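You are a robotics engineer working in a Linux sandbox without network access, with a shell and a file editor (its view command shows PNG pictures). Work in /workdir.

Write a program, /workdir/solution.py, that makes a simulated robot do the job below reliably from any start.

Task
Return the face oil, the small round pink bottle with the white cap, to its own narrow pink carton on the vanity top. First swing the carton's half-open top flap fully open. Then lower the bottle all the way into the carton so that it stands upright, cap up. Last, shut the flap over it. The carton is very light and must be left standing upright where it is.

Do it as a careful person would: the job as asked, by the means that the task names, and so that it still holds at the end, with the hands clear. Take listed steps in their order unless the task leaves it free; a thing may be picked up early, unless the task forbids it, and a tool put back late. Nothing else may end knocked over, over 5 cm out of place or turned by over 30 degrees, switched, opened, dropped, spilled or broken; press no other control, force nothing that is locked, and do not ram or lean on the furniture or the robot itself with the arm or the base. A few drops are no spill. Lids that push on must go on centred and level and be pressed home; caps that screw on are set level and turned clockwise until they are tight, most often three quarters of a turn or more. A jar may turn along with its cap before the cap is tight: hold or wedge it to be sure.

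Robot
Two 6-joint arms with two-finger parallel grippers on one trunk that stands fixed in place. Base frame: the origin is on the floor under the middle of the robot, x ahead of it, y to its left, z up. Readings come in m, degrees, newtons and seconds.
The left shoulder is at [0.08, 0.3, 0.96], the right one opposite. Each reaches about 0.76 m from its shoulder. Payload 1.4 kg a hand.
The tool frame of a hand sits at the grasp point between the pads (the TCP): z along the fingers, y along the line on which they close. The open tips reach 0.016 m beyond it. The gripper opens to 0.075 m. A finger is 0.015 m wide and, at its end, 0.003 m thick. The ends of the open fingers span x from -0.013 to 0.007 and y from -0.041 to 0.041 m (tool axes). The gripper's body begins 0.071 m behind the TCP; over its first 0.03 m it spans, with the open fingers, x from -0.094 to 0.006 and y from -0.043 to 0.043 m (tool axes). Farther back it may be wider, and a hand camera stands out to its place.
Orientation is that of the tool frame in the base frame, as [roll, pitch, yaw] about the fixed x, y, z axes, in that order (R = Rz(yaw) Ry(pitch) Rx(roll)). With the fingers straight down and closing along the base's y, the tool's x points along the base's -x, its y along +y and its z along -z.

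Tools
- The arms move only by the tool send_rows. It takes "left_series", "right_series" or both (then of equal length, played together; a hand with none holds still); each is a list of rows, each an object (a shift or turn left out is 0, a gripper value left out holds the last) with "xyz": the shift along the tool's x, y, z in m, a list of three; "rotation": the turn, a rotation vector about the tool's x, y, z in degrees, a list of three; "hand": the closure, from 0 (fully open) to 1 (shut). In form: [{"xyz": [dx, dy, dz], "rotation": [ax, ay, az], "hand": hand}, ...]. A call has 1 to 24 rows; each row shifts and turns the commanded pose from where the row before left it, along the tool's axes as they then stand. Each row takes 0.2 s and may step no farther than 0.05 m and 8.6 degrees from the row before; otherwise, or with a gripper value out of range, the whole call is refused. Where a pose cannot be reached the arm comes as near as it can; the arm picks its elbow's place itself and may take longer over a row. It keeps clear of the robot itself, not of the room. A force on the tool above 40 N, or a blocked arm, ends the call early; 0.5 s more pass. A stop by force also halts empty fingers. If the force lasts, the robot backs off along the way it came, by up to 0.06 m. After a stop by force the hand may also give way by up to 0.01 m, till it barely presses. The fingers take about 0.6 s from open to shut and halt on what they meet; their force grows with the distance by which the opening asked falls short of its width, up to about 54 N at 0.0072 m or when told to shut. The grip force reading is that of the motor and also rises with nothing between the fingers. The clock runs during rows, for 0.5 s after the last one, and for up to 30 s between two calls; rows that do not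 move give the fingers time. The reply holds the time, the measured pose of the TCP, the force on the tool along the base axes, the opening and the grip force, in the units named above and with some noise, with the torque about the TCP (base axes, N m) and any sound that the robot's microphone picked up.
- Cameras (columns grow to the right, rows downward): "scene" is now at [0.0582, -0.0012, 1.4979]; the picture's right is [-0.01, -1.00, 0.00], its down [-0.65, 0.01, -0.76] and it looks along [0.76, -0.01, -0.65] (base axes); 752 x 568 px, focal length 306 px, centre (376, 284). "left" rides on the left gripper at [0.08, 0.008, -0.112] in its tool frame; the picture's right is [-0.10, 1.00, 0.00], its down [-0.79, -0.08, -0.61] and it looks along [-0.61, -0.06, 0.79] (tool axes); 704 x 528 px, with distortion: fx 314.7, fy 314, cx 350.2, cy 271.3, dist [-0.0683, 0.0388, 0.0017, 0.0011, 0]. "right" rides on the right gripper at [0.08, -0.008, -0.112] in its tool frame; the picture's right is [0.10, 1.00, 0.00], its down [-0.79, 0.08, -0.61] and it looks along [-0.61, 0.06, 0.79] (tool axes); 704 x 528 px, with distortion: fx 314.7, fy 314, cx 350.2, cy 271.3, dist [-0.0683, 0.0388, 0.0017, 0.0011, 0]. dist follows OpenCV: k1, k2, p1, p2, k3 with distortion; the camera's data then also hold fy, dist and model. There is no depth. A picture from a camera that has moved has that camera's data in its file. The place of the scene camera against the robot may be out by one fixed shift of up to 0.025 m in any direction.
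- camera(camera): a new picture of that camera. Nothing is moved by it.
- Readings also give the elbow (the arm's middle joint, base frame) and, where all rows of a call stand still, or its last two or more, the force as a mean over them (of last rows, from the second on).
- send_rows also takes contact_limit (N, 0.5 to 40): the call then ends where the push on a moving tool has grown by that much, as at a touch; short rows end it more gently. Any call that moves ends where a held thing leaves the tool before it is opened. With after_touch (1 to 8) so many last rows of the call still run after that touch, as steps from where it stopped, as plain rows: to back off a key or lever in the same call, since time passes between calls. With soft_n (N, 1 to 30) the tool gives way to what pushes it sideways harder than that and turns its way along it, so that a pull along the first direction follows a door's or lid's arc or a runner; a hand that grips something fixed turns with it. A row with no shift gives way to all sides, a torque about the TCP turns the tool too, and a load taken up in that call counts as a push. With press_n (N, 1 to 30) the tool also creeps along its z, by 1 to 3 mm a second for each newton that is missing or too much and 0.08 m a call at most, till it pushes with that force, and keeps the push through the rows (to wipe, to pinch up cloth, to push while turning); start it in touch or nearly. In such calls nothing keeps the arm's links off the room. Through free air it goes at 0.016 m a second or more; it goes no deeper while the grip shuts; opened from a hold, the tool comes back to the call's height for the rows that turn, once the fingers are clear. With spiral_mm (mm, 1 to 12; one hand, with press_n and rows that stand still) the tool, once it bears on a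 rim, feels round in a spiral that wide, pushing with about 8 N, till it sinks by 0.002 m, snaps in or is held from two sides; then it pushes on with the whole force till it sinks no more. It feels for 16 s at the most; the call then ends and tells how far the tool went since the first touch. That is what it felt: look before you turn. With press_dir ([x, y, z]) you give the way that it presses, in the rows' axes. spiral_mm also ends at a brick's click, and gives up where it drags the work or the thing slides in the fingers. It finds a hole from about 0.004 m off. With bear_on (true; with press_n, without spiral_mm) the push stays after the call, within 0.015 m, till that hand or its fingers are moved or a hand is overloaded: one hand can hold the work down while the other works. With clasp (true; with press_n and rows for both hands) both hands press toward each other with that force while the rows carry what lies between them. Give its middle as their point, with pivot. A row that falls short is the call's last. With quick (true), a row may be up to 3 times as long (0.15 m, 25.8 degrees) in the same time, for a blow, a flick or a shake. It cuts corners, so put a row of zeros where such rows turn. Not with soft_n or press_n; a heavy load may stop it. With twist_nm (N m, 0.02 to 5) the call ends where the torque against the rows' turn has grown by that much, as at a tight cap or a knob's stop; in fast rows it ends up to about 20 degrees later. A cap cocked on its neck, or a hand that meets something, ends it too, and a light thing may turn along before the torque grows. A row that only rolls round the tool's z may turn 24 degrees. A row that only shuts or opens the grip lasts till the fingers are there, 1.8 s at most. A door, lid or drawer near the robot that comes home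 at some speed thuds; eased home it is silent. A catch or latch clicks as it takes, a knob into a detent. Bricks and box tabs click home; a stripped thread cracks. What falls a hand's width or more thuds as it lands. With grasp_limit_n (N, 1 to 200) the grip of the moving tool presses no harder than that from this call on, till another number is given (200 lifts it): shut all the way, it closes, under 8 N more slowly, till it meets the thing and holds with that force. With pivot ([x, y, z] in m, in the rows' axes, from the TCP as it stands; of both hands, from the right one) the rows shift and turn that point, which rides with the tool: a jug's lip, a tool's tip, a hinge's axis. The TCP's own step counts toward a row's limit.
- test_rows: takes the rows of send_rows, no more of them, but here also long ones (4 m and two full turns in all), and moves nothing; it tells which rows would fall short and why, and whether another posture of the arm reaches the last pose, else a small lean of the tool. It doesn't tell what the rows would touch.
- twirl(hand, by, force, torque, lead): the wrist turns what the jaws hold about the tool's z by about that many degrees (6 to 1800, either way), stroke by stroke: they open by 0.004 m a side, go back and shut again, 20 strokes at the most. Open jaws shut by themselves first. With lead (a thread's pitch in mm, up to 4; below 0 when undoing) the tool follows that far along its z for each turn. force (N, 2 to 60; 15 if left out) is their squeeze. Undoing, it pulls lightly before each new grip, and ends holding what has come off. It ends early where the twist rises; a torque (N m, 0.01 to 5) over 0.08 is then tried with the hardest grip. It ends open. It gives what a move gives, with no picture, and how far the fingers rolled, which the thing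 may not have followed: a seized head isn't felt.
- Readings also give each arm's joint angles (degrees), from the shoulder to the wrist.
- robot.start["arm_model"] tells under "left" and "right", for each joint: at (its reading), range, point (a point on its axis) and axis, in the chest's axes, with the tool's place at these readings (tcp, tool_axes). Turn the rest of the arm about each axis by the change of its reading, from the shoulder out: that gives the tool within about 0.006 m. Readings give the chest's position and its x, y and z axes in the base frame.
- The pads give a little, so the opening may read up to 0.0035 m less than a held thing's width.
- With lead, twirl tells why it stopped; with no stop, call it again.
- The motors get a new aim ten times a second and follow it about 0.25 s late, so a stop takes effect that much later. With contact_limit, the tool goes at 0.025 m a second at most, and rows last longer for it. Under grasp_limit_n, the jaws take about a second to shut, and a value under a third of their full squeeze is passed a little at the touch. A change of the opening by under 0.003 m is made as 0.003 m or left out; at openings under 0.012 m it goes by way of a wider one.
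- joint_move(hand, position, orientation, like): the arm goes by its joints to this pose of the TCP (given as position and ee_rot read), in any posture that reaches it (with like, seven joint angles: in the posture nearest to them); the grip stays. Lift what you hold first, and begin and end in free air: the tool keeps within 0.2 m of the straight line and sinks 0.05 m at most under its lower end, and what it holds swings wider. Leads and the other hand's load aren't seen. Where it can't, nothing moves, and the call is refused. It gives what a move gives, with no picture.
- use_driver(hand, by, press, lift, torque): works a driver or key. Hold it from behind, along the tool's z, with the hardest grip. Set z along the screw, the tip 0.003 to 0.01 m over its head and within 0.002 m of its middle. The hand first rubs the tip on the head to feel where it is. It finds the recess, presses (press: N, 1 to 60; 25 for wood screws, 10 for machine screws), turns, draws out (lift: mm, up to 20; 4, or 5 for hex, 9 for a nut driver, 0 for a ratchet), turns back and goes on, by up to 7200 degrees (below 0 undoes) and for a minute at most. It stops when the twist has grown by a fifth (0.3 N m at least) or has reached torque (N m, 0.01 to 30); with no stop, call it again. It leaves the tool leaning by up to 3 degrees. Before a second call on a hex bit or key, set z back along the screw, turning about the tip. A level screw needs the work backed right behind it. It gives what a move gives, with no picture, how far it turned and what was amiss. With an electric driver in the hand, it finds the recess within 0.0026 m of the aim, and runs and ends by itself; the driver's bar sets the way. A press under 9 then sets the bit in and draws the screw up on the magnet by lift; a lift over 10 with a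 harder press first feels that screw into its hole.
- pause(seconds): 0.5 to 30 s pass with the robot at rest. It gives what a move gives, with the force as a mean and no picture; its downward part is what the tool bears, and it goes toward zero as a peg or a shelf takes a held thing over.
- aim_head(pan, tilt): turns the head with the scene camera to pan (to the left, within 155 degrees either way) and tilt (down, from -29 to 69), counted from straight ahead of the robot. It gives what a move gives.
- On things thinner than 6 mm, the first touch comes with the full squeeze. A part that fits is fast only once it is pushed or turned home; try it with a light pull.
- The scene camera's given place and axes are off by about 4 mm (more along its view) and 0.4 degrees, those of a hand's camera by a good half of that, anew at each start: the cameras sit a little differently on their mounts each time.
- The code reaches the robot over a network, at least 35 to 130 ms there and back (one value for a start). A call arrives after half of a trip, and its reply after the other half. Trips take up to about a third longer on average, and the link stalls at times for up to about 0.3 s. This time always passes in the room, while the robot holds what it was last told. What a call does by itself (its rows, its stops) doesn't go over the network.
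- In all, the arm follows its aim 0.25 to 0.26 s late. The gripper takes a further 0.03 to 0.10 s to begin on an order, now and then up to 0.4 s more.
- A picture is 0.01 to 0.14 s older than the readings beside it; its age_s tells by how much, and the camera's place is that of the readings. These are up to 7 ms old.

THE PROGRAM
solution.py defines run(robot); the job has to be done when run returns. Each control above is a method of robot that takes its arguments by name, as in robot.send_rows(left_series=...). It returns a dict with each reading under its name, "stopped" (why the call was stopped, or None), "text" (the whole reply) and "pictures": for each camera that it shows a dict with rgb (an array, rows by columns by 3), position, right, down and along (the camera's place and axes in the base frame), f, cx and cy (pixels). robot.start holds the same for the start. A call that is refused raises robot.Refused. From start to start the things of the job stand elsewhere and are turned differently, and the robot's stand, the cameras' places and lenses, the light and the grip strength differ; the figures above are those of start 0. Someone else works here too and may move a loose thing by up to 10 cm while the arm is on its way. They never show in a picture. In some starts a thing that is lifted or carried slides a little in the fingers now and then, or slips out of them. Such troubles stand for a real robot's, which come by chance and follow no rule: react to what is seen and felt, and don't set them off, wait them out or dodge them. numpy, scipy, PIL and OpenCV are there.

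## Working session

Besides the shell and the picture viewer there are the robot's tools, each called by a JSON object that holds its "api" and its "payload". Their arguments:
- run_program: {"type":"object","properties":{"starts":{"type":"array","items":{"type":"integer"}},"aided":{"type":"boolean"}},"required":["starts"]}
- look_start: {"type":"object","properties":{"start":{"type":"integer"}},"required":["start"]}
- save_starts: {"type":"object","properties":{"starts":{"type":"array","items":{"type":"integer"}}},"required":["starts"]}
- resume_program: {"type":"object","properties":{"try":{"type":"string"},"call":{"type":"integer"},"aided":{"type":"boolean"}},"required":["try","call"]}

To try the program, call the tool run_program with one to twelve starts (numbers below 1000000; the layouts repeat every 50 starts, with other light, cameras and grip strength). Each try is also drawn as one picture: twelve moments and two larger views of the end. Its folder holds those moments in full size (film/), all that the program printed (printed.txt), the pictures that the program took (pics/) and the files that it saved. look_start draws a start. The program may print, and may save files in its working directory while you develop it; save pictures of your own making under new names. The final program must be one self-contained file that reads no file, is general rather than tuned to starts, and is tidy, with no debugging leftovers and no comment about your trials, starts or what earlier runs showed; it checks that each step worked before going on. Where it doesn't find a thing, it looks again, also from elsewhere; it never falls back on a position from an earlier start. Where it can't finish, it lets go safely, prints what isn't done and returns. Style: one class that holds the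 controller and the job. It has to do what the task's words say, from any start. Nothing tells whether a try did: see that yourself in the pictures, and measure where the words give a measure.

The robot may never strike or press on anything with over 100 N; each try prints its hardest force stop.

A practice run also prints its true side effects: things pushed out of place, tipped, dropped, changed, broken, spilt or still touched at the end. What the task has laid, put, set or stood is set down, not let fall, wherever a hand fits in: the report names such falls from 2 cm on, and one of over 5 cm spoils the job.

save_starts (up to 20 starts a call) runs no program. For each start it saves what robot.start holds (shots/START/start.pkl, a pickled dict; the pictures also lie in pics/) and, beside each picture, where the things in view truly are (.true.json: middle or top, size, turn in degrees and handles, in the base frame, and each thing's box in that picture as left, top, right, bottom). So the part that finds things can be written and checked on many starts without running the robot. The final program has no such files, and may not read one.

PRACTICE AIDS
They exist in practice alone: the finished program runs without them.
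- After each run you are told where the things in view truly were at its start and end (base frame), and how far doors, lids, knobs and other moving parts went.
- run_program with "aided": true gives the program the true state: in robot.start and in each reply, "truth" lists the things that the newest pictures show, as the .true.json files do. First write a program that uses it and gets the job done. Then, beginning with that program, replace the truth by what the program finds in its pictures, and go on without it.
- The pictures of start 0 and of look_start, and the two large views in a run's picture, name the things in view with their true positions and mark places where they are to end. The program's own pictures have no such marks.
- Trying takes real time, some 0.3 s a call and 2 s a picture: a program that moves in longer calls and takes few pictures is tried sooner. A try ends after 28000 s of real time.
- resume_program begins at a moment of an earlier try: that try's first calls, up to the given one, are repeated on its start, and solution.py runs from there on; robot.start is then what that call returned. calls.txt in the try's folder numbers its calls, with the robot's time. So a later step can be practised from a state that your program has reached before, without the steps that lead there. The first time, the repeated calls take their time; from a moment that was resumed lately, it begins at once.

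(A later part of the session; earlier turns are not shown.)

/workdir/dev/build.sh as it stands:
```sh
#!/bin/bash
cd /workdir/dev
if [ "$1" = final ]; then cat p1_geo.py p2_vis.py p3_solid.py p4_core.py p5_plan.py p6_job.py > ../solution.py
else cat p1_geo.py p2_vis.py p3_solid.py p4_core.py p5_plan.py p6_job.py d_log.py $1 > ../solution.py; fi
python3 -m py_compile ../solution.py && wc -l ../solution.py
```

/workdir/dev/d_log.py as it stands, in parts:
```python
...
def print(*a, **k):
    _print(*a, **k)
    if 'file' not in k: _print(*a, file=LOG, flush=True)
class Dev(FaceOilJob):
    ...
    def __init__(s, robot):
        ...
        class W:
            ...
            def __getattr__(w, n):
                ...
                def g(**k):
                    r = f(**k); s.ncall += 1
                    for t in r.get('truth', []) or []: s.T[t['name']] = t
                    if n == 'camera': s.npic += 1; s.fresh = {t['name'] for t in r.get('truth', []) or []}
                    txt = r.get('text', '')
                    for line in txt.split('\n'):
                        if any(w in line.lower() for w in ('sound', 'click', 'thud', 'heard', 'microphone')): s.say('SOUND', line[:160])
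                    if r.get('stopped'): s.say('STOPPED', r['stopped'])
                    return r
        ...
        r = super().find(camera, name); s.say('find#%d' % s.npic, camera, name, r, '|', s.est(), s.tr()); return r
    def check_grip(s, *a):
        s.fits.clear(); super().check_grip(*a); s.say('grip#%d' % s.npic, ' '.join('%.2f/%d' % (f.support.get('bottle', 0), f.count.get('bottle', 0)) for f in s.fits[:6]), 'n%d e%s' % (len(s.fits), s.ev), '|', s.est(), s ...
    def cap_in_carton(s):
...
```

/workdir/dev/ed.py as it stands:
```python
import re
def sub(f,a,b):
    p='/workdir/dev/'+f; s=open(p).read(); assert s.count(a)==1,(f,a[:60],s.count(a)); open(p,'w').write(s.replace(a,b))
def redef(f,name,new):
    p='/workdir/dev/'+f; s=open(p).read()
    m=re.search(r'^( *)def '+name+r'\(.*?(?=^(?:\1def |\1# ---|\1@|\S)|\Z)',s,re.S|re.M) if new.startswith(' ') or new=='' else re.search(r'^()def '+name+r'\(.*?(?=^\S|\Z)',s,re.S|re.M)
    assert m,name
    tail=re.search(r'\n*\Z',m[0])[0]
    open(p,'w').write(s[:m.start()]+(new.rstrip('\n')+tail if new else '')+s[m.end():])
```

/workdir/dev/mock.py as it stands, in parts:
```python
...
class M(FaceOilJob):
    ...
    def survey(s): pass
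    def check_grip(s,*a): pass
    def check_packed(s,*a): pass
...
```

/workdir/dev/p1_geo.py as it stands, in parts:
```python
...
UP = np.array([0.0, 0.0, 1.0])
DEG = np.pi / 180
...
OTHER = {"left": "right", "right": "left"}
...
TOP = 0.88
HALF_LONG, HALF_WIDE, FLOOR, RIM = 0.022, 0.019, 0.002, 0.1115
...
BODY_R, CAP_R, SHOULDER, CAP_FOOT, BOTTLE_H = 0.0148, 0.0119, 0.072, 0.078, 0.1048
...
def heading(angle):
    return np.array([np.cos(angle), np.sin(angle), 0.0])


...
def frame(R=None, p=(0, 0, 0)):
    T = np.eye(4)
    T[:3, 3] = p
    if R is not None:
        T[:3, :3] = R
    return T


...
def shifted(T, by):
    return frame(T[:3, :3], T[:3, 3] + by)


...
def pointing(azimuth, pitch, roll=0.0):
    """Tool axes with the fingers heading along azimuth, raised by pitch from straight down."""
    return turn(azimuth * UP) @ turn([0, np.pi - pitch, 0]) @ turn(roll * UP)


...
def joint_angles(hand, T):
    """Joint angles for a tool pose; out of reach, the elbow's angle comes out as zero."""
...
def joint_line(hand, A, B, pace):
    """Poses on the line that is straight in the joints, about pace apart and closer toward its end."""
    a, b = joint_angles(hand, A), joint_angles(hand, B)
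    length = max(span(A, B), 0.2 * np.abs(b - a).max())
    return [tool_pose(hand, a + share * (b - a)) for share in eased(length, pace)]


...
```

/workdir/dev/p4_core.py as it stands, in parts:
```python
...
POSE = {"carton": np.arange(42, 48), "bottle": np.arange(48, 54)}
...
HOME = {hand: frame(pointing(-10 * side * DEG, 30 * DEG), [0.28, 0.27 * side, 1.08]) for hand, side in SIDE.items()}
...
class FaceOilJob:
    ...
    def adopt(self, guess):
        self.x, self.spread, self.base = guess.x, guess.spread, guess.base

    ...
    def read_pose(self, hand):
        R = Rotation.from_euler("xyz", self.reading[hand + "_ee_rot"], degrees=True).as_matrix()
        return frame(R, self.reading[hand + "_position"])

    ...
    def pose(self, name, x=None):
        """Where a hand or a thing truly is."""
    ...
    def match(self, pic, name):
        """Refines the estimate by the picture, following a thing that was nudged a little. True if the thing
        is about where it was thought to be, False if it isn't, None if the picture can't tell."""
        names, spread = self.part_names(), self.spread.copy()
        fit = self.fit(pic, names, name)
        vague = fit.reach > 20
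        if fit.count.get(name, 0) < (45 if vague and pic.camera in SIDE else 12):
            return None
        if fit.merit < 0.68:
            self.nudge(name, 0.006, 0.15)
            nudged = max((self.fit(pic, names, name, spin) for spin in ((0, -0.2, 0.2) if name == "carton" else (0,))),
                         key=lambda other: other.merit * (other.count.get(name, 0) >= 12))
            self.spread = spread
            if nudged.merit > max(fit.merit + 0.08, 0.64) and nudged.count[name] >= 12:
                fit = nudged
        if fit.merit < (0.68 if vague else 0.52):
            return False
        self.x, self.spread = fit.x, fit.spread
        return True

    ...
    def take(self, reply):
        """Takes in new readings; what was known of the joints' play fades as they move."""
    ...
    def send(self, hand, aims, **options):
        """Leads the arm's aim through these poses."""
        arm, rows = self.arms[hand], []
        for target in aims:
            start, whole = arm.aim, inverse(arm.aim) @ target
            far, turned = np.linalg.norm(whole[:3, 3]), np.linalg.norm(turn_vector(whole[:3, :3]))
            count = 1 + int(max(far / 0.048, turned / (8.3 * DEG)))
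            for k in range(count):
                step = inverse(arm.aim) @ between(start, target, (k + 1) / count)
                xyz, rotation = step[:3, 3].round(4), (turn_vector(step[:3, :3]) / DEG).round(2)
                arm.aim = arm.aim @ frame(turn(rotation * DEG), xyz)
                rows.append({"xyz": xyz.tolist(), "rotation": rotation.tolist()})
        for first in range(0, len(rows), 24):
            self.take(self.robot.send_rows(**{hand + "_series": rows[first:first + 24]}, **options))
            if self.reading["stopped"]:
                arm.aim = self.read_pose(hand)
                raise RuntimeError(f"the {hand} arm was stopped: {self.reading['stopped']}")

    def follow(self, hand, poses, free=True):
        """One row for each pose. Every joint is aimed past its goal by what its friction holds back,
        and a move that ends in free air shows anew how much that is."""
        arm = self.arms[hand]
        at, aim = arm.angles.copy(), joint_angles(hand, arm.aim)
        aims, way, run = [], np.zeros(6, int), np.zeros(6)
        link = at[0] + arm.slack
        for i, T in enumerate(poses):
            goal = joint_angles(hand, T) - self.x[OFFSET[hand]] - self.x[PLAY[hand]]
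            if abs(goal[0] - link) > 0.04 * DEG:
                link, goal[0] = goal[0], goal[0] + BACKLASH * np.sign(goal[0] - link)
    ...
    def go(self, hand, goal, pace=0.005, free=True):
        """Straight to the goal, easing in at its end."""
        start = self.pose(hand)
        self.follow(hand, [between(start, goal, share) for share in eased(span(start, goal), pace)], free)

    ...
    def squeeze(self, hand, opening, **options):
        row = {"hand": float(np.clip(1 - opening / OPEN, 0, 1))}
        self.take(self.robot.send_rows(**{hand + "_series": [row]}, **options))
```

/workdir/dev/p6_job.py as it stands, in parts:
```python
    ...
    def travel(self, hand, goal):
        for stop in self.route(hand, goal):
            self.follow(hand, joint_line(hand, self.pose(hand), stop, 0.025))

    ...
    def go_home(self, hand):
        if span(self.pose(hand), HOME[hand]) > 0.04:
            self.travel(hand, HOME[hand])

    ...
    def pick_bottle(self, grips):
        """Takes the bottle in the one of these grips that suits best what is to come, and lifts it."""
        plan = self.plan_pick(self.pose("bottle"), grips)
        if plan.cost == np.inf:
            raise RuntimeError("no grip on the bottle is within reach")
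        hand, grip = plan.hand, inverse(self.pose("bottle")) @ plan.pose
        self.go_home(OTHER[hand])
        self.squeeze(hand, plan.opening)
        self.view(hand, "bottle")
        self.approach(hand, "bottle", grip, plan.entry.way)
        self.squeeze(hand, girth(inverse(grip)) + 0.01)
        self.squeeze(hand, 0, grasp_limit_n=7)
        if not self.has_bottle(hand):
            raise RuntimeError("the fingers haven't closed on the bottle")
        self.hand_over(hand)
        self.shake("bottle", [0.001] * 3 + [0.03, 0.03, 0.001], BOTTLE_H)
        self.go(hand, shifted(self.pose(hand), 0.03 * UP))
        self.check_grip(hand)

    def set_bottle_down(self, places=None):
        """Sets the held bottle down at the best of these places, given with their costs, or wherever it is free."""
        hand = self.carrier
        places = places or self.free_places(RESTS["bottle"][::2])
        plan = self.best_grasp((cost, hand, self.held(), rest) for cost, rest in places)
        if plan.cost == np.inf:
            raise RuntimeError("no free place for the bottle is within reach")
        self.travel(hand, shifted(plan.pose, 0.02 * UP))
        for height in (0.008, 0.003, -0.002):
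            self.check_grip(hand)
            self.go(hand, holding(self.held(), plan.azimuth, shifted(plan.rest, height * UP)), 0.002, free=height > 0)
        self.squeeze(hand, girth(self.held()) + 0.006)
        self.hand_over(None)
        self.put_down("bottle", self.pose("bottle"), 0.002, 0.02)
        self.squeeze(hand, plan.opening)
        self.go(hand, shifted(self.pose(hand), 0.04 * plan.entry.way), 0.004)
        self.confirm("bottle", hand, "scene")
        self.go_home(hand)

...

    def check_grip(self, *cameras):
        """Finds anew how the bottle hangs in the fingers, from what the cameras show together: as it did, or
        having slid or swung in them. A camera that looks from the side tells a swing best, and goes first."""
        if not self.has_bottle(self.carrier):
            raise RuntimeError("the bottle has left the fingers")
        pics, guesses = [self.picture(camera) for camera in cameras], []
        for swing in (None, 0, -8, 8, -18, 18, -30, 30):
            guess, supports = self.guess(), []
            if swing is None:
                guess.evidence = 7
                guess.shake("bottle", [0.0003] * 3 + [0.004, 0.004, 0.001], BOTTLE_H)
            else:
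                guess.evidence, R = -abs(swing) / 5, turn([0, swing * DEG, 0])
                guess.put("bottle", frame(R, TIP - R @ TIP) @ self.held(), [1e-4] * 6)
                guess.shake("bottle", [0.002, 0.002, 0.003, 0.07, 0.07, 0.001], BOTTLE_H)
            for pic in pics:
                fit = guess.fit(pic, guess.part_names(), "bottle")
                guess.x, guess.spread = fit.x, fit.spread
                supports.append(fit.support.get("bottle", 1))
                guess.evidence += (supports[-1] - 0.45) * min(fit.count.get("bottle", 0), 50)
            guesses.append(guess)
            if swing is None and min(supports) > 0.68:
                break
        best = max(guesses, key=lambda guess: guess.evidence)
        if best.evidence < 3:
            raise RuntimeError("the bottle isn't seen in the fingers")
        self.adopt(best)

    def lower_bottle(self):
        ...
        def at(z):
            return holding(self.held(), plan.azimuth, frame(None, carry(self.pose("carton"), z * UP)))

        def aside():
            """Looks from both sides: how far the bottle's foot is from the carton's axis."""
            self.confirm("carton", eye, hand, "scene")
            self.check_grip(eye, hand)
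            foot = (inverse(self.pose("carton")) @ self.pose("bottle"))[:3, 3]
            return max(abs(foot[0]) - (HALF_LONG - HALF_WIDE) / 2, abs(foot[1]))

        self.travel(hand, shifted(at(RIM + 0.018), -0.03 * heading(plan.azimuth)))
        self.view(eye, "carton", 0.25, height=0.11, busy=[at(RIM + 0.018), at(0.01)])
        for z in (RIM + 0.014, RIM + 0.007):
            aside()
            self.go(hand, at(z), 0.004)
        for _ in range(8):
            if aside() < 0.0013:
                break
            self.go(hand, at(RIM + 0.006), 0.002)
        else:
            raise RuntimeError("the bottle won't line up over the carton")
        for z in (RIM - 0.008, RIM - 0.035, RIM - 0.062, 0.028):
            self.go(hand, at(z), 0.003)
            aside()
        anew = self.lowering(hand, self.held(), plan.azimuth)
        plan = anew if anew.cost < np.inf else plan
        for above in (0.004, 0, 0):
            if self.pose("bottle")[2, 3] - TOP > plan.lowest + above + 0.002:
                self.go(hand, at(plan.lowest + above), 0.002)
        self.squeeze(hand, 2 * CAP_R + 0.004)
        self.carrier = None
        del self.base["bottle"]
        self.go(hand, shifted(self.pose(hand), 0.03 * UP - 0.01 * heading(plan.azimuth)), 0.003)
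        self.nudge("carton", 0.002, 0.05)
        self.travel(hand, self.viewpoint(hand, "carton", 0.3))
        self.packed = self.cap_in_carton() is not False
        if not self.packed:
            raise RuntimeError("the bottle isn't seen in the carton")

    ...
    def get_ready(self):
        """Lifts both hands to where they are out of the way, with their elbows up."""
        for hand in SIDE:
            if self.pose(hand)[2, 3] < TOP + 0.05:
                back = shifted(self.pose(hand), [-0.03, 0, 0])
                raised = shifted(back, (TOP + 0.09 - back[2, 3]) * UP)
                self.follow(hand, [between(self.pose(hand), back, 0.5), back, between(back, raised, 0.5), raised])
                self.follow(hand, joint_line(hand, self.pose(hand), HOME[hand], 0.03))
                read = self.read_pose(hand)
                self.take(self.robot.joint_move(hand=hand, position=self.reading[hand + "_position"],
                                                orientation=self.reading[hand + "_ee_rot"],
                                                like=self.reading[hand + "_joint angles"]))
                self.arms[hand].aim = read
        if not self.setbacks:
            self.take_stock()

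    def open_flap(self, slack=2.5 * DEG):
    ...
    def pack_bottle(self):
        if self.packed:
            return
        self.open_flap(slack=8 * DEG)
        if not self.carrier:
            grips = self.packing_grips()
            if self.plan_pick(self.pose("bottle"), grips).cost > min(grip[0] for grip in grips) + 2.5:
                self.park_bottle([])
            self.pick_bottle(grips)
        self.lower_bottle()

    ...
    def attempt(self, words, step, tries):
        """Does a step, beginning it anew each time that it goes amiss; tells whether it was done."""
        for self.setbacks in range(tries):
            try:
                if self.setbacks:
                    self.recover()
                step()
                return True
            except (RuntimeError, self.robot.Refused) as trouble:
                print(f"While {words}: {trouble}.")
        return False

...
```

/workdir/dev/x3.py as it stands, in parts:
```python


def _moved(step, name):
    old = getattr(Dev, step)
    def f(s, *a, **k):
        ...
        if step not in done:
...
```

```bash
cd /workdir/dev; cp -r ../dev ../dev_bak7; python3 - <<'EOF'
from ed import *
sub('p4_core.py','''            if nudged.merit > max(fit.merit + 0.08, 0.64) and nudged.count[name] >= 12:
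                fit = nudged
''','''            if nudged.merit > max(fit.merit + 0.08, 0.64) and nudged.count[name] >= 12:
                fit = nudged
                if not vague and np.linalg.norm((fit.x - self.x)[POSE[name][:3]]) > 0.015:
                    return False
''')
sub('p4_core.py','''                raise RuntimeError(f"the {hand} arm was stopped: {self.reading['stopped']}")
''','''                raise RuntimeError(f"the {hand} arm was stopped: {self.reading['stopped']}")
            if "out of reach" in self.reading["text"]:
                self.reset_aim(hand)
                raise RuntimeError(f"the {hand} arm fell short of its goal")

    def reset_aim(self, hand):
        """Makes the pose that the arm has its aim."""
        self.arms[hand].aim = self.read_pose(hand)
        self.take(self.robot.joint_move(hand=hand, position=self.reading[hand + "_position"],
                                        orientation=self.reading[hand + "_ee_rot"],
                                        like=self.reading[hand + "_joint angles"]))
''')
sub('p6_job.py','''                read = self.read_pose(hand)
                self.take(self.robot.joint_move(hand=hand, position=self.reading[hand + "_position"],
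                                                orientation=self.reading[hand + "_ee_rot"],
                                                like=self.reading[hand + "_joint angles"]))
                self.arms[hand].aim = read
''','''                self.reset_aim(hand)
''')
sub('p6_job.py','''        self.travel(hand, shifted(plan.pose, 0.02 * UP))
        for height in (0.008, 0.003, -0.002):
            self.check_grip(hand)
''','''        self.go_home(OTHER[hand])
        self.travel(hand, shifted(plan.pose, 0.02 * UP))
        for height in (0.008, 0.003, -0.002):
            self.check_grip(hand, must_show=False)
''')
sub('p6_job.py','def check_grip(self, *cameras):','def check_grip(self, *cameras, must_show=True):')
sub('p6_job.py','''        if best.evidence < 3:
            raise RuntimeError("the bottle isn't seen in the fingers")
        self.adopt(best)
''','''        if best.evidence >= 3:
            self.adopt(best)
        elif must_show:
            raise RuntimeError("the bottle isn't seen in the fingers")
''')
sub('p6_job.py','''        self.travel(hand, shifted(at(RIM + 0.018), -0.03 * heading(plan.azimuth)))
''','''        self.go_home(eye)
        self.travel(hand, shifted(at(RIM + 0.018), -0.03 * heading(plan.azimuth)))
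''')
sub('p6_job.py','''                self.go(hand, at(plan.lowest + above), 0.002)
        self.squeeze(hand, 2 * CAP_R + 0.004)
''','''                self.go(hand, at(plan.lowest + above), 0.002)
        if self.pose("bottle")[2, 3] - TOP > plan.lowest + 0.01:
            raise RuntimeError("the bottle doesn't go all the way down")
        self.squeeze(hand, 2 * CAP_R + 0.004)
''')
sub('p6_job.py','''        self.open_flap(slack=8 * DEG)
        if not self.carrier:
''','''        self.open_flap(slack=8 * DEG)
        if self.carrier and self.setbacks % 3 == 2:
            self.set_bottle_down()
        if not self.carrier:
''')
sub('p6_job.py','except (RuntimeError, self.robot.Refused) as trouble:','except (RuntimeError, np.linalg.LinAlgError, self.robot.Refused) as trouble:')
sub('d_log.py','''    def check_grip(s, *a):
        s.fits.clear(); super().check_grip(*a);''','''    def check_grip(s, *a, **k):
        s.fits.clear(); super().check_grip(*a, **k);''')
sub('d_log.py','''('sound', 'click', 'thud', 'heard', 'microphone')''','''('sound', 'click', 'thud', 'heard', 'microphone', 'out of reach')''')
sub('mock.py','def check_grip(s,*a): pass','def check_grip(s,*a,**k): pass')
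EOF
cat > x5.py <<'EOF'

def run(robot):
    s = Dev(robot); s.setbacks = 1
    s.get_ready()
    def show(tag, hand='left'):
        a = s.arms[hand]
        print(tag, 'aim-read deg', ((joint_angles(hand, a.aim) - a.angles) / DEG).round(2), s.read_pose(hand)[:3, 3].round(4))
    G = frame(pointing(30 * DEG, 40 * DEG), [0.36, -0.02, 1.12])
    s.follow('right', joint_line('right', s.pose('right'), G, 0.025)); show('r', 'right')
    L = frame(pointing(-30 * DEG, 40 * DEG), [0.36, 0.0, 1.12])
    real = s.reset_aim
    def spy(h): show('before reset'); real(h)
    s.reset_aim = spy
    try: s.follow('left', joint_line('left', s.pose('left'), L, 0.025))
    except (RuntimeError, robot.Refused) as e: print('E', repr(e))
    show('l')
    for k in range(2):
        s.go('left', shifted(s.pose('left'), [0, 0.03, 0])); show('back')
    s.follow('left', joint_line('left', s.pose('left'), HOME['left'], 0.025)); show('home')
EOF
./build.sh x5.py
```

```text
1861 ../solution.py
```

{"api": "run_program", "payload": {"starts": [0], "aided": true}}

```text
start 0: the program ran to its end; ended at 29 s after 12 calls; force stops 0; side effects: none; picture: runs/039_start0/film.png
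truly, at the start (base frame, m): face oil box flap middle [0.521, -0.036, 1.009], turned to 45.0 degrees (shut 0.0, open 160.0); face oil bottle middle [0.581, 0.128, 0.922], turned 168.0 degrees; oil box top [0.517, -0.036, 0.882], turned -85.0 degrees; mirror cord middle [0.441, -0.467, 0.887]; mirror light knob middle [0.509, -0.365, 0.918], turned to 0.0 degrees (shut 0.0, open 90.0); makeup mirror middle [0.538, -0.408, 1.03], turned -146.0 degrees; right vanity drawer middle [0.572, -0.383, 0.752], slid to 0.0 (shut 0.0, open 0.36); tissue box middle [0.466, -0.58, 0.936], turned -90.0 degrees; face oil cap middle [0.581, 0.128, 0.971], turned 168.0 degrees; face oil box middle [0.517, -0.036, 0.936], turned -85.0 degrees; mirror plug middle [0.592, -0.501, 0.888], turned -108.0 degrees; paper towel roll middle [0.635, -0.25, 1.021], turned 110.0 degrees; rose mist bottle middle [0.664, -0.392, 0.933], turned -125.0 degrees; cat toy pack middle [0.556, -0.588, 0.964], turned -98.0 degrees; rose mist cap middle [0.664, -0.392, 0.992], turned -125.0 degrees; makeup mirror head middle [0.538, -0.408, 1.173], turned to 37.0 degrees (shut -20.0, open 200.0)
truly, at the end (base frame, m): face oil box flap middle [0.521, -0.036, 1.009], turned to 45.0 degrees (shut 0.0, open 160.0); face oil bottle middle [0.581, 0.128, 0.922], turned 168.0 degrees; oil box top [0.517, -0.036, 0.882], turned -85.0 degrees; face oil box middle [0.517, -0.036, 0.936], turned -85.0 degrees; face oil cap middle [0.581, 0.128, 0.971], turned 168.0 degrees; paper towel roll middle [0.635, -0.25, 1.021], turned 110.0 degrees; pink lotion spray button middle [0.688, -0.164, 1.006], slid to -0.0 (shut 0.0, open 0.005); pink lotion cap middle [0.688, -0.164, 0.998], turned -96.0 degrees; black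 body mist cap middle [0.743, -0.11, 1.062], turned -102.0 degrees; black body mist spray button middle [0.743, -0.11, 1.068], slid to -0.0 (shut 0.0, open 0.005); pink lotion bottle middle [0.688, -0.164, 0.937], turned -96.0 degrees; black body mist bottle middle [0.743, -0.11, 0.968], turned -102.0 degrees; makeup mirror head middle [0.538, -0.408, 1.173], turned to 37.0 degrees (shut -20.0, open 200.0)
truly, parts that move: face oil box flap turns from 0 (shut) to 160 (open) degrees: 45 at the start, 45 to 45 on the way, 45 at the end; mirror light knob turns from 0 (shut) to 90 (open) degrees: 0 at the start, 0 to 0 on the way, 0 at the end; right vanity drawer slides from 0 (shut) to 360 (open) mm: 0 at the start, 0 to 0 on the way, 0 at the end; makeup mirror head turns from -20 (shut) to 200 (open) degrees: 37 at the start, 37 to 37 on the way, 37 at the end; pink lotion spray button slides from 0 (shut) to 5 (open) mm: -0 at the start, -0 to -0 on the way, -0 at the end; black body mist spray button slides from 0 (shut) to 5 (open) mm: -0 at the start, -0 to -0 on the way, -0 at the end
r aim-read deg [ 0.11  0.19  0.02 -0.48  0.13 -0.13] [ 0.3601 -0.0166  1.1202]
before reset aim-read deg [-11.26   9.17  -9.38  -6.14   2.71  -3.02] [0.3684 0.1082 1.1167]
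E RuntimeError('the left arm fell short of its goal')
l aim-read deg [-0.41  0.32 -0.11 -1.13  1.54 -0.01] [0.3676 0.1175 1.117 ]
back aim-read deg [ 0.11 -0.56  0.41 -0.34  0.19  0.39] [0.3685 0.1479 1.1174]
back aim-read deg [ 0.27 -0.51  0.17 -0.29  0.19  0.37] [0.3682 0.1776 1.1166]
home aim-read deg [-0.02 -0.4   0.49  0.32  0.21  0.08] [0.2792 0.272  1.0812]
```

```bash
cd /workdir; grep -h -E "look#.* True .*su [0-9.]+\*" runs/03[0-5]*/say.txt | sed -E 's/.*su ([0-9.]+)\*.*/\1/' | sort -n | uniq -c | tail -12; echo; grep -h -E "look#.* True .*su [0-9.]+ " runs/03[0-5]*/say.txt | sed -E 's/.*su ([0-9.]+) .*/\1/' | sort -n | uniq -c | tail -8; sed -n '/^def fit_edges/,/^def /p' dev/p2_vis.py
```

```text
      2 0.7
      1 0.8
      1 0.9
      1 1.0
      2 1.2
      2 1.4
      1 1.5
      1 1.7
      1 2.3
      1 2.5
      1 2.9
      1 3.8

      3 3.6
      1 3.7
      1 3.8
      1 4.2
      1 4.5
      1 4.7
      1 5.1
      3 5.2
def fit_edges(pic, place, outline, free, prior, spread, x, reaches):
    """Iterated Kalman update of the state from the edges; place(x) gives the parts in the camera frame."""
    known = np.linalg.inv(spread)
    fit = SimpleNamespace(x=prior, spread=spread, support={}, count={}, surprise=0.0)
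    for reach in reaches:
        edges = outline(place(x))
        if len(edges.points) < 6:
            return fit
        offsets, clear = match_edges(pic, edges, reach)
        J = np.einsum("nci,nc->ni", pixel_shifts(pic, place, x, free, edges.points, edges.names), edges.normals)
        step = np.zeros(len(x))
        for scale in np.geomspace(0.7 * reach, max(0.5, reach / 5), 5):
            weight = clear / (1 + ((J @ step - offsets) / scale) ** 2) ** 1.5 / max(1, reach / 3) ** 2
            sure = J.T @ (J * weight[:, None]) + known
            step = np.linalg.solve(sure, J.T @ (weight * offsets) + known @ (prior - x))
        x = x + step
    good = (clear > 0) * np.exp(-0.5 * ((offsets - J @ step) / 0.8) ** 2)
    for name in set(edges.names):
        fit.support[name], fit.count[name] = good[edges.names == name].mean(), np.sum(edges.names == name)
    fit.x, fit.spread, fit.surprise = x, np.linalg.inv(sure), np.sqrt((x - prior) @ known @ (x - prior))
    return fit


def slide(pic, parts, reach):
```

```bash
cd /workdir/dev; python3 - <<'EOF'
from ed import *
sub('p4_core.py','''                if not vague and np.linalg.norm((fit.x - self.x)[POSE[name][:3]]) > 0.015:
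                    return False
''','''                if fit.surprise > 3.2 and not vague:
                    return False
''')
EOF
./build.sh x3.py; python3 mock.py 0:8
```

```text
1859 ../solution.py
  0 ok n68 jr10.4 room11.3() f2.4 drop13 f1.7 17s
  1 ok n89 jr10.4 room3.3() f4.4 f1.3 drop16 f1.4 34s
  2 ok n67 jr10.4 room15.3() f2.3 drop13 f1.5 14s
  3 ok n83 jr5.1 room10.0() f3.9 f1.4 drop13 f1.4 34s
  4 ok n69 jr10.4 room6.9() f3.3 drop16 f1.4 22s
  5 ok n65 jr10.4 room10.0() f2.9 drop15 f1.5 14s
  6 ok n66 jr10.4 room10.0() f2.2 drop16 f1.5 16s
  7 ok n68 jr10.4 room10.0() f2.2 drop13 f1.5 17s
```

{"api": "run_program", "payload": {"starts": [241,239,250,251], "aided": true}}

```text
start 241: the program ran to its end; ended at 540 s after 269 calls; force stops 0; side effects: none; picture: runs/040_start241/film.png
truly, at the start (base frame, m): face oil box flap middle [0.514, 0.022, 1.009], turned to 45.0 degrees (shut 0.0, open 160.0); face oil bottle middle [0.598, 0.174, 0.922], turned -130.0 degrees; oil box top [0.511, 0.024, 0.882], turned -122.0 degrees; mirror cord middle [0.441, -0.417, 0.887]; mirror light knob middle [0.509, -0.315, 0.918], turned to 0.0 degrees (shut 0.0, open 90.0); makeup mirror middle [0.538, -0.358, 1.03], turned -146.0 degrees; tissue box middle [0.466, -0.53, 0.936], turned -90.0 degrees; right vanity drawer middle [0.572, -0.333, 0.752], slid to 0.0 (shut 0.0, open 0.36); mirror plug middle [0.592, -0.451, 0.888], turned -108.0 degrees; face oil cap middle [0.598, 0.174, 0.971], turned -130.0 degrees; face oil box middle [0.511, 0.024, 0.936], turned -122.0 degrees; cat toy pack middle [0.556, -0.538, 0.964], turned -98.0 degrees; catnip tube middle [0.6, -0.503, 0.938], turned -120.0 degrees; rose mist bottle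 middle [0.664, -0.342, 0.933], turned -125.0 degrees; paper towel roll middle [0.635, -0.2, 1.021], turned 110.0 degrees; makeup mirror head middle [0.538, -0.358, 1.173], turned to 37.0 degrees (shut -20.0, open 200.0)
truly, at the end (base frame, m): face oil box flap middle [0.508, 0.026, 0.991], turned to -0.0 degrees (shut 0.0, open 160.0); oil box top [0.511, 0.024, 0.882], turned -120.0 degrees; mirror light knob middle [0.509, -0.315, 0.918], turned to 0.0 degrees (shut 0.0, open 90.0); makeup mirror head middle [0.538, -0.358, 1.173], turned to 37.0 degrees (shut -20.0, open 200.0); mirror cord middle [0.441, -0.417, 0.887]; makeup mirror middle [0.538, -0.358, 1.03], turned -146.0 degrees; tissue box middle [0.466, -0.53, 0.936], turned -90.0 degrees; night light middle [0.379, -0.582, 1.218], turned 180.0 degrees; paper towel roll middle [0.635, -0.2, 1.021], turned 110.0 degrees; face oil box middle [0.511, 0.024, 0.936], turned -120.0 degrees; rose mist cap middle [0.664, -0.342, 0.992], turned -125.0 degrees; catnip cap middle [0.6, -0.503, 0.994], turned -120.0 degrees; mirror plug middle [0.592, -0.451, 0.888], turned -108.0 degrees; rose mist bottle middle [0.664, -0.342, 0.933], turned -125.0 degrees; cat toy pack middle [0.556, -0.538, 0.964], turned -98.0 degrees; catnip tube middle [0.6, -0.503, 0.938], turned -120.0 degrees
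truly, parts that move: face oil box flap turns from 0 (shut) to 160 (open) degrees: 45 at the start, -0 to 160 on the way, -0 at the end; mirror light knob turns from 0 (shut) to 90 (open) degrees: 0 at the start, 0 to 0 on the way, 0 at the end; right vanity drawer slides from 0 (shut) to 360 (open) mm: 0 at the start, 0 to 0 on the way, 0 at the end; makeup mirror head turns from -20 (shut) to 200 (open) degrees: 37 at the start, 37 to 37 on the way, 37 at the end; pink lotion spray button slides from 0 (shut) to 5 (open) mm: -0 at the start, -0 to -0 on the way, -0 at the end; night light switch slides from 0 (shut) to 10 (open) mm: 0 at the start, 0 to 0 on the way, 0 at the end; black body mist spray button slides from 0 (shut) to 5 (open) mm: -0 at the start, -0 to -0 on the way, -0 at the end; cold tap lever turns from 0 (shut) to 75 (open) degrees: 0 at the start, 0 to 0 on the way, 0 at the end
SHIFT open_flap carton [-0.06  0.    0.  ]
While opening the flap: the carton isn't where it was.
SHIFT pick_bottle bottle [-0.037 -0.048  0.   ]
While lowering the bottle into the carton: the bottle isn't where it was.
SHIFT lower_bottle carton [-0.061 -0.066  0.   ]
While lowering the bottle into the carton: the carton isn't where it was.
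SHIFT shut_flap carton [0.06  0.002 0.   ]
While shutting the flap: the carton isn't where it was.
Done.

start 239: the program ran to its end; ended at 615 s after 298 calls; force stops 0; side effects: none; picture: runs/040_start239/film.png
truly, at the start (base frame, m): face oil box flap middle [0.533, 0.074, 1.009], turned to 45.0 degrees (shut 0.0, open 160.0); face oil bottle middle [0.466, 0.177, 0.922], turned -177.0 degrees; oil box top [0.53, 0.077, 0.882], turned -136.0 degrees; mirror cord middle [0.441, -0.417, 0.887]; mirror light knob middle [0.509, -0.315, 0.918], turned to 0.0 degrees (shut 0.0, open 90.0); face oil cap middle [0.466, 0.177, 0.971], turned -177.0 degrees; makeup mirror middle [0.538, -0.358, 1.03], turned -146.0 degrees; tissue box middle [0.466, -0.53, 0.936], turned -90.0 degrees; right vanity drawer middle [0.572, -0.333, 0.752], slid to 0.0 (shut 0.0, open 0.36); face oil box middle [0.53, 0.077, 0.936], turned -136.0 degrees; mirror plug middle [0.592, -0.451, 0.888], turned -108.0 degrees; cat toy pack middle [0.556, -0.538, 0.964], turned -98.0 degrees; catnip tube middle [0.6, -0.503, 0.938], turned -120.0 degrees; rose mist bottle middle [0.664, -0.342, 0.933], turned -125.0 degrees; paper towel roll middle [0.635, -0.2, 1.021], turned 110.0 degrees; makeup mirror head middle [0.538, -0.358, 1.173], turned to 37.0 degrees (shut -20.0, open 200.0)
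truly, at the end (base frame, m): face oil box flap middle [0.527, 0.08, 0.991], turned to -0.0 degrees (shut 0.0, open 160.0); oil box top [0.529, 0.077, 0.882], turned -137.0 degrees; mirror light knob middle [0.509, -0.315, 0.918], turned to 0.0 degrees (shut 0.0, open 90.0); makeup mirror head middle [0.538, -0.358, 1.173], turned to 37.0 degrees (shut -20.0, open 200.0); mirror cord middle [0.441, -0.417, 0.887]; makeup mirror middle [0.538, -0.358, 1.03], turned -146.0 degrees; night light switch middle [0.384, -0.561, 1.178], slid to 0.0 (shut 0.0, open 0.01); tissue box middle [0.466, -0.53, 0.936], turned -90.0 degrees; night light middle [0.379, -0.582, 1.218], turned 180.0 degrees; paper towel roll middle [0.635, -0.2, 1.021], turned 110.0 degrees; face oil box middle [0.529, 0.077, 0.936], turned -137.0 degrees; rose mist cap middle [0.664, -0.342, 0.992], turned -125.0 degrees; catnip cap middle [0.6, -0.503, 0.994], turned -120.0 degrees; mirror plug middle [0.592, -0.451, 0.888], turned -108.0 degrees; rose mist bottle middle [0.664, -0.342, 0.933], turned -125.0 degrees; cat toy pack middle [0.556, -0.538, 0.964], turned -98.0 degrees
truly, parts that move: face oil box flap turns from 0 (shut) to 160 (open) degrees: 45 at the start, -0 to 160 on the way, -0 at the end; mirror light knob turns from 0 (shut) to 90 (open) degrees: 0 at the start, 0 to 0 on the way, 0 at the end; right vanity drawer slides from 0 (shut) to 360 (open) mm: 0 at the start, 0 to 0 on the way, 0 at the end; makeup mirror head turns from -20 (shut) to 200 (open) degrees: 37 at the start, 37 to 37 on the way, 37 at the end; pink lotion spray button slides from 0 (shut) to 5 (open) mm: -0 at the start, -0 to -0 on the way, -0 at the end; black body mist spray button slides from 0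 (shut) to 5 (open) mm: -0 at the start, -0 to -0 on the way, -0 at the end; eye wash box flap turns from 0 (shut) to 160 (open) degrees: -0 at the start, -0 to -0 on the way, -0 at the end; hair mist spray button slides from 0 (shut) to 5 (open) mm: -0 at the start, -0 to -0 on the way, -0 at the end
SHIFT open_flap carton [0.014 0.021 0.   ]
While opening the flap: the carton isn't where it was.
While opening the flap: the carton isn't where it was.
SHIFT pick_bottle bottle [ 0.023 -0.033  0.   ]
While lowering the bottle into the carton: the bottle isn't where it was.
SHIFT lower_bottle carton [0.004 0.04  0.   ]
While lowering the bottle into the carton: the carton isn't where it was.
SHIFT shut_flap carton [-0.015 -0.02   0.   ]
While shutting the flap: the carton isn't where it was.
Done.

start 250: the program ran to its end; ended at 392 s after 203 calls; force stops 0; side effects: none; picture: runs/040_start250/film.png
truly, at the start (base frame, m): face oil box flap middle [0.521, -0.036, 1.009], turned to 45.0 degrees (shut 0.0, open 160.0); face oil bottle middle [0.581, 0.128, 0.922], turned 168.0 degrees; oil box top [0.517, -0.036, 0.882], turned -85.0 degrees; mirror cord middle [0.441, -0.467, 0.887]; makeup mirror middle [0.538, -0.408, 1.03], turned -146.0 degrees; right vanity drawer middle [0.572, -0.383, 0.752], slid to 0.0 (shut 0.0, open 0.36); tissue box middle [0.466, -0.58, 0.936], turned -90.0 degrees; face oil cap middle [0.581, 0.128, 0.971], turned 168.0 degrees; face oil box middle [0.517, -0.036, 0.936], turned -85.0 degrees; mirror plug middle [0.592, -0.501, 0.888], turned -108.0 degrees; paper towel roll middle [0.635, -0.25, 1.021], turned 110.0 degrees; rose mist bottle middle [0.664, -0.392, 0.933], turned -125.0 degrees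; cat toy pack middle [0.556, -0.588, 0.964], turned -98.0 degrees; rose mist cap middle [0.664, -0.392, 0.992], turned -125.0 degrees; makeup mirror head middle [0.538, -0.408, 1.173], turned to 37.0 degrees (shut -20.0, open 200.0); catnip tube middle [0.6, -0.553, 0.938], turned -120.0 degrees
truly, at the end (base frame, m): face oil box flap middle [0.514, -0.036, 0.991], turned to -0.0 degrees (shut 0.0, open 160.0); oil box top [0.517, -0.036, 0.882], turned -86.0 degrees; mirror light knob middle [0.509, -0.365, 0.918], turned to 0.0 degrees (shut 0.0, open 90.0); makeup mirror head middle [0.538, -0.408, 1.173], turned to 37.0 degrees (shut -20.0, open 200.0); mirror cord middle [0.441, -0.467, 0.887]; makeup mirror middle [0.538, -0.408, 1.03], turned -146.0 degrees; paper towel roll middle [0.635, -0.25, 1.021], turned 110.0 degrees; face oil box middle [0.517, -0.036, 0.936], turned -86.0 degrees; tissue box middle [0.466, -0.58, 0.936], turned -90.0 degrees; night light middle [0.379, -0.632, 1.218], turned 180.0 degrees; rose mist cap middle [0.664, -0.392, 0.992], turned -125.0 degrees; pink lotion spray button middle [0.688, -0.164, 1.006], slid to -0.0 (shut 0.0, open 0.005); pink lotion cap middle [0.688, -0.164, 0.998], turned -96.0 degrees; rose mist bottle middle [0.664, -0.392, 0.933], turned -125.0 degrees; mirror plug middle [0.592, -0.501, 0.888], turned -108.0 degrees; catnip cap middle [0.6, -0.553, 0.994], turned -120.0 degrees
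truly, parts that move: face oil box flap turns from 0 (shut) to 160 (open) degrees: 45 at the start, -0 to 160 on the way, -0 at the end; right vanity drawer slides from 0 (shut) to 360 (open) mm: 0 at the start, 0 to 0 on the way, 0 at the end; makeup mirror head turns from -20 (shut) to 200 (open) degrees: 37 at the start, 37 to 37 on the way, 37 at the end; pink lotion spray button slides from 0 (shut) to 5 (open) mm: -0 at the start, -0 to -0 on the way, -0 at the end; eye wash box flap turns from 0 (shut) to 160 (open) degrees: -0 at the start, -0 to -0 on the way, -0 at the end; black body mist spray button slides from 0 (shut) to 5 (open) mm: -0 at the start, -0 to -0 on the way, -0 at the end; mirror light knob turns from 0 (shut) to 90 (open) degrees: 0 at the start, 0 to 0 on the way, 0 at the end; night light switch slides from 0 (shut) to 10 (open) mm: 0 at the start, 0 to 0 on the way, 0 at the end
SHIFT open_flap carton [-0.036  0.016  0.   ]
While opening the flap: the carton isn't where it was.
SHIFT pick_bottle bottle [ 0.015 -0.02   0.   ]
While lowering the bottle into the carton: the bottle isn't where it was.
SHIFT lower_bottle carton [-0.008  0.009  0.   ]
SHIFT shut_flap carton [-0.002 -0.012  0.   ]
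Done.

start 251: the program ran to its end; ended at 567 s after 160 calls; force stops 0; side effects: none; picture: runs/040_start251/film.png
truly, at the start (base frame, m): face oil box flap middle [0.538, -0.066, 1.009], turned to 45.0 degrees (shut 0.0, open 160.0); face oil bottle middle [0.518, 0.158, 0.922], turned -48.0 degrees; oil box top [0.542, -0.066, 0.882], turned 90.0 degrees; mirror cord middle [0.441, -0.417, 0.887]; mirror light knob middle [0.509, -0.315, 0.918], turned to 0.0 degrees (shut 0.0, open 90.0); makeup mirror middle [0.538, -0.358, 1.03], turned -146.0 degrees; face oil cap middle [0.518, 0.158, 0.971], turned -48.0 degrees; tissue box middle [0.466, -0.53, 0.936], turned -90.0 degrees; right vanity drawer middle [0.572, -0.333, 0.752], slid to 0.0 (shut 0.0, open 0.36); mirror plug middle [0.592, -0.451, 0.888], turned -108.0 degrees; face oil box middle [0.542, -0.066, 0.936], turned 90.0 degrees; cat toy pack middle [0.556, -0.538, 0.964], turned -98.0 degrees; catnip tube middle [0.6, -0.503, 0.938], turned -120.0 degrees; rose mist bottle middle [0.664, -0.342, 0.933], turned -125.0 degrees; paper towel roll middle [0.635, -0.2, 1.021], turned 110.0 degrees; makeup mirror head middle [0.538, -0.358, 1.173], turned to 37.0 degrees (shut -20.0, open 200.0)
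truly, at the end (base frame, m): face oil box flap middle [0.543, -0.065, 0.991], turned to -0.0 degrees (shut 0.0, open 160.0); face oil bottle middle [0.518, 0.158, 0.922], turned -48.0 degrees; oil box top [0.54, -0.064, 0.882], turned 85.0 degrees; face oil cap middle [0.518, 0.158, 0.971], turned -48.0 degrees; mirror light knob middle [0.509, -0.315, 0.918], turned to 0.0 degrees (shut 0.0, open 90.0); makeup mirror head middle [0.538, -0.358, 1.173], turned to 37.0 degrees (shut -20.0, open 200.0); mirror cord middle [0.441, -0.417, 0.887]; makeup mirror middle [0.538, -0.358, 1.03], turned -146.0 degrees; tissue box middle [0.466, -0.53, 0.936], turned -90.0 degrees; paper towel roll middle [0.635, -0.2, 1.021], turned 110.0 degrees; face oil box middle [0.54, -0.064, 0.936], turned 85.0 degrees; rose mist cap middle [0.664, -0.342, 0.992], turned -125.0 degrees; catnip cap middle [0.6, -0.503, 0.994], turned -120.0 degrees; mirror plug middle [0.592, -0.451, 0.888], turned -108.0 degrees; cat toy pack middle [0.556, -0.538, 0.964], turned -98.0 degrees; catnip tube middle [0.6, -0.503, 0.938], turned -120.0 degrees
truly, parts that move: face oil box flap turns from 0 (shut) to 160 (open) degrees: 45 at the start, -0 to 45 on the way, -0 at the end; mirror light knob turns from 0 (shut) to 90 (open) degrees: 0 at the start, 0 to 0 on the way, 0 at the end; right vanity drawer slides from 0 (shut) to 360 (open) mm: 0 at the start, 0 to 0 on the way, 0 at the end; makeup mirror head turns from -20 (shut) to 200 (open) degrees: 37 at the start, 37 to 37 on the way, 37 at the end; night light switch slides from 0 (shut) to 10 (open) mm: 0 at the start, 0 to 0 on the way, 0 at the end; pink lotion spray button slides from 0 (shut) to 5 (open) mm: -0 at the start,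 -0 to -0 on the way, -0 at the end; black body mist spray button slides from 0 (shut) to 5 (open) mm: -0 at the start, -0 to -0 on the way, -0 at the end; hair mist spray button slides from 0 (shut) to 5 (open) mm: -0 at the start, -0 to -0 on the way, -0 at the end
SHIFT open_flap carton [ 0.09  -0.001  0.   ]
While opening the flap: the carton isn't where it was.
While opening the flap: the hands can't get at the flap.
While opening the flap: the hands can't get at the flap.
While opening the flap: the hands can't get at the flap.
While opening the flap: the hands can't get at the flap.
While opening the flap: the hands can't get at the flap.
While opening the flap: the hands can't get at the flap.
While opening the flap: the hands can't get at the flap.
Not done: opening the flap, lowering the bottle into the carton, shutting the flap.
```

```bash
cd /workdir; sed -n 1,75p runs/040_start251/say.txt | cut -c1-220
```

```text
  0.0 c0  >> get_ready
 13.1 c9   search#2 carton True | flap 44.9 box [ 0.5517 -0.0651] 177.2 | T flap 45.0 box [0.542, -0.066] 180.0 tilt 0 bot [0.518, 0.158, 0.922] 0
 13.1 c9   find#2 scene carton True | flap 44.9 box [ 0.5517 -0.0651] 177.2 | T flap 45.0 box [0.542, -0.066] 180.0 tilt 0 bot [0.518, 0.158, 0.922] 0
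 13.1 c10   search#3 bottle True | flap 45.0 box [ 0.5516 -0.0655] 177.2 bot [0.527  0.1591 0.9225] 0.0 | T flap 45.0 box [0.542, -0.066] 180.0 tilt 0 bot [0.518, 0.158, 0.922] 0
 13.1 c10   find#3 scene bottle True | flap 45.0 box [ 0.5516 -0.0655] 177.2 bot [0.527  0.1591 0.9225] 0.0 | T flap 45.0 box [0.542, -0.066] 180.0 tilt 0 bot [0.518, 0.158, 0.922] 0
 13.1 c10   route left 1 [0.411 0.029 1.062] (-37 50 0) doubt 0.0143
 19.1 c12   find#4 left carton True | flap 45.9 box [ 0.5386 -0.065 ] 179.8 bot [0.5147 0.1587 0.9225] 0.0 | T flap 45.0 box [0.542, -0.066] 180.0 tilt 0 bot [0.518, 0.158, 0.922] 0
 19.1 c12   route right 1 [ 0.384 -0.132  1.062] (26 50 0) doubt 0.0117
 22.9 c14   find#5 right carton True | flap 45.9 box [ 0.5403 -0.0647] -179.8 bot [0.5162 0.1589 0.9225] 0.0 | T flap 45.0 box [0.542, -0.066] 180.0 tilt 0 bot [0.518, 0.158, 0.922] 0
 22.9 c14   route left 1 [0.473 0.002 1.047] (-49 50 0) doubt 0.0017
 25.9 c15   route right 1 [ 0.474 -0.132  1.047] (50 50 0) doubt 0.0016
 28.9 c19   read_flap#8 True {'carton': 161, 'flap': 50} | flap 45.1 box [ 0.54   -0.0629] -179.2 bot [0.5141 0.1604 0.9225] 0.0 | T flap 45.0 box [0.542, -0.066] 180.0 tilt 0 bot [0.518, 0.158, 0.922] 0
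 28.9 c19   >> find_bottle
 28.9 c19    route left 1 [0.42  0.181 1.058] (-17 40 0) doubt 0.0009
 44.4 c21    find#9 left bottle True | flap 45.1 box [ 0.5394 -0.0616] -179.2 bot [0.5135 0.1617 0.9225] 0.0 | T flap 45.0 box [0.542, -0.066] 180.0 tilt 0 bot [0.518, 0.158, 0.922] 0
SHIFT open_flap carton [ 0.09  -0.001  0.   ]
 44.4 c21  >> open_flap
 44.4 c21   PLAN flap c5.9 102 c3.7 grip(180 74 0) push left(111 84 -80) ; 160 c1.0 press(111 86 0) push right(-167 58 0)
 44.4 c21   PLAN flap c5.3 102 c3.2 grip(180 68 0) push left(102 97 -40) ; 160 c1.0 press(111 86 0) push right(-167 58 0)
 44.4 c21   route left 1 [0.28 0.27 1.08] (-10 30 0) doubt 0.0014
 62.4 c22   >> hold_carton
 63.2 c23    squeeze right 0.075 0.0749 0.0
 63.2 c23    route right 1 [ 0.571 -0.064  0.978] (1 74 -0) doubt 0.0007
 63.2 c24    SOUND heard: thud
 67.3 c25    look#10 right carton False car 0.11/137 fla 0.08/31 su 4.0* | flap 45.1 box [ 0.6296 -0.0627] -179.1 bot [0.5136 0.1618 0.9225] 0.0 | T flap -0.0 box [0.542, -0.063] 178.0 tilt 18 bot [0.518, 0.158, 0.922] 0
While opening the flap: the carton isn't where it was.
 67.3 c25  >> recover
 68.9 c26   squeeze left 0.075 0.0749 0.0
 69.7 c27   squeeze right 0.075 0.0749 0.0
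 73.0 c28   go right [ 0.5388 -0.0599  1.0133] miss [ 0.1 -0.9 -3. ] F [5.1, 2.8, -0.6]
 73.0 c28   route right 1 [ 0.28 -0.27  1.08] (10 30 0) doubt 0.0022
 79.0 c31   search#11 carton True | flap 45.1 box [ 0.538  -0.0602] 174.0 bot [0.5136 0.1618 0.9225] 0.0 | T flap -0.0 box [0.54, -0.064] 175.0 tilt 0 bot [0.518, 0.158, 0.922] 0
 79.0 c31   find#11 scene carton True | flap 45.1 box [ 0.538  -0.0602] 174.0 bot [0.5136 0.1618 0.9225] 0.0 | T flap -0.0 box [0.54, -0.064] 175.0 tilt 0 bot [0.518, 0.158, 0.922] 0
 79.0 c32   find#12 scene bottle True | flap 45.1 box [ 0.538 -0.06 ] 174.6 bot [0.5136 0.1617 0.9225] 0.0 | T flap -0.0 box [0.54, -0.064] 175.0 tilt 0 bot [0.518, 0.158, 0.922] 0
 79.0 c32   route left 1 [0.398 0.035 1.062] (-37 50 0) doubt 0.0042
 84.8 c34   find#13 left carton True | flap 45.1 box [ 0.538  -0.0595] 175.9 bot [0.5135 0.1618 0.9225] 0.0 | T flap -0.0 box [0.54, -0.064] 175.0 tilt 0 bot [0.518, 0.158, 0.922] 0
 84.8 c34   route right 1 [ 0.384 -0.128  1.062] (27 50 0) doubt 0.0041
 88.7 c36   find#14 right carton True | flap 45.1 box [ 0.5379 -0.0596] 175.8 bot [0.5134 0.1617 0.9225] 0.0 | T flap -0.0 box [0.54, -0.064] 175.0 tilt 0 bot [0.518, 0.158, 0.922] 0
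 88.7 c36   route left 1 [0.47  0.007 1.047] (-49 50 0) doubt 0.0011
 92.0 c37   route right 1 [ 0.462 -0.14   1.026] (51 62 0) doubt 0.0011
 95.1 c41   read_flap#17 True {'carton': 190, 'flap': 24} | flap -0.0 box [ 0.538  -0.0592] -4.3 bot [0.5133 0.1621 0.9225] 0.0 | T flap -0.0 box [0.54, -0.064] 175.0 tilt 0 bot [0.518, 0.158, 0.922] 0
 95.1 c41   >> find_bottle
 95.1 c41    route left 1 [0.426 0.202 1.058] (-29 40 0) doubt 0.0007
108.1 c43    find#18 left bottle True | flap 0.0 box [ 0.5377 -0.0584] -4.2 bot [0.513  0.1629 0.9225] 0.0 | T flap -0.0 box [0.54, -0.064] 175.0 tilt 0 bot [0.518, 0.158, 0.922] 0
108.1 c43  >> open_flap
108.1 c43   PLAN flap cinf 
108.1 c43   PLAN flap cinf 
108.1 c43   PLAN flap cinf 
108.1 c43   PLAN flap cinf 
108.1 c43   PLAN flap cinf 
108.1 c43   PLAN flap cinf 
108.1 c43   PLAN flap cinf 
108.1 c43   PLAN flap cinf 
While opening the flap: the hands can't get at the flap.
108.1 c43  >> recover
139.0 c44   squeeze left 0.075 0.0749 0.1
139.8 c45   squeeze right 0.075 0.0749 0.1
139.8 c45   route left 1 [0.28 0.27 1.08] (-10 30 0) doubt 0.0012
143.3 c46   route right 1 [ 0.28 -0.27  1.08] (10 30 0) doubt 0.0006
148.3 c49   find#19 scene carton True | flap 0.0 box [ 0.5377 -0.0584] -4.2 bot [0.513  0.1629 0.9225] 0.0 | T flap -0.0 box [0.54, -0.064] 175.0 tilt 0 bot [0.518, 0.158, 0.922] 0
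148.3 c50   find#20 scene bottle True | flap 0.0 box [ 0.5377 -0.0585] -4.3 bot [0.513  0.1629 0.9225] 0.0 | T flap -0.0 box [0.54, -0.064] 175.0 tilt 0 bot [0.518, 0.158, 0.922] 0
148.3 c50   route left 1 [0.421 0.064 1.062] (-49 50 0) doubt 0.0040
152.9 c52   find#21 left carton True | flap 0.0 box [ 0.5376 -0.0583] -4.2 bot [0.5129 0.163  0.9225] 0.0 | T flap -0.0 box [0.54, -0.064] 175.0 tilt 0 bot [0.518, 0.158, 0.922] 0
152.9 c52   route right 1 [ 0.372 -0.094  1.062] (15 50 0) doubt 0.0040
157.0 c54   find#22 right carton True | flap 0.1 box [ 0.5377 -0.0582] -4.2 bot [0.5129 0.1631 0.9225] 0.0 | T flap -0.0 box [0.54, -0.064] 175.0 tilt 0 bot [0.518, 0.158, 0.922] 0
157.0 c54   route left 1 [0.47  0.008 1.047] (-49 50 0) doubt 0.0009
160.0 c55   route right 2 [ 0.472 -0.127  1.047] (51 50 0) doubt 0.0008
166.0 c60   read_flap#25 True {'carton': 201, 'flap': 30} | flap -0.1 box [ 0.5377 -0.0582] -4.2 bot [0.5127 0.1631 0.9225] 0.0 | T flap -0.0 box [0.54, -0.064] 175.0 tilt 0 bot [0.518, 0.158, 0.922] 0
166.0 c60   >> find_bottle
166.0 c60    route left 1 [0.425 0.202 1.058] (-29 40 0) doubt 0.0006
179.0 c62    find#26 left bottle True | flap -0.0 box [ 0.5376 -0.058 ] -4.1 bot [0.5125 0.1634 0.9225] 0.0 | T flap -0.0 box [0.54, -0.064] 175.0 tilt 0 bot [0.518, 0.158, 0.922] 0
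179.0 c62  >> open_flap
179.0 c62   PLAN flap cinf 
179.0 c62   PLAN flap cinf 
179.0 c62   PLAN flap cinf 
```

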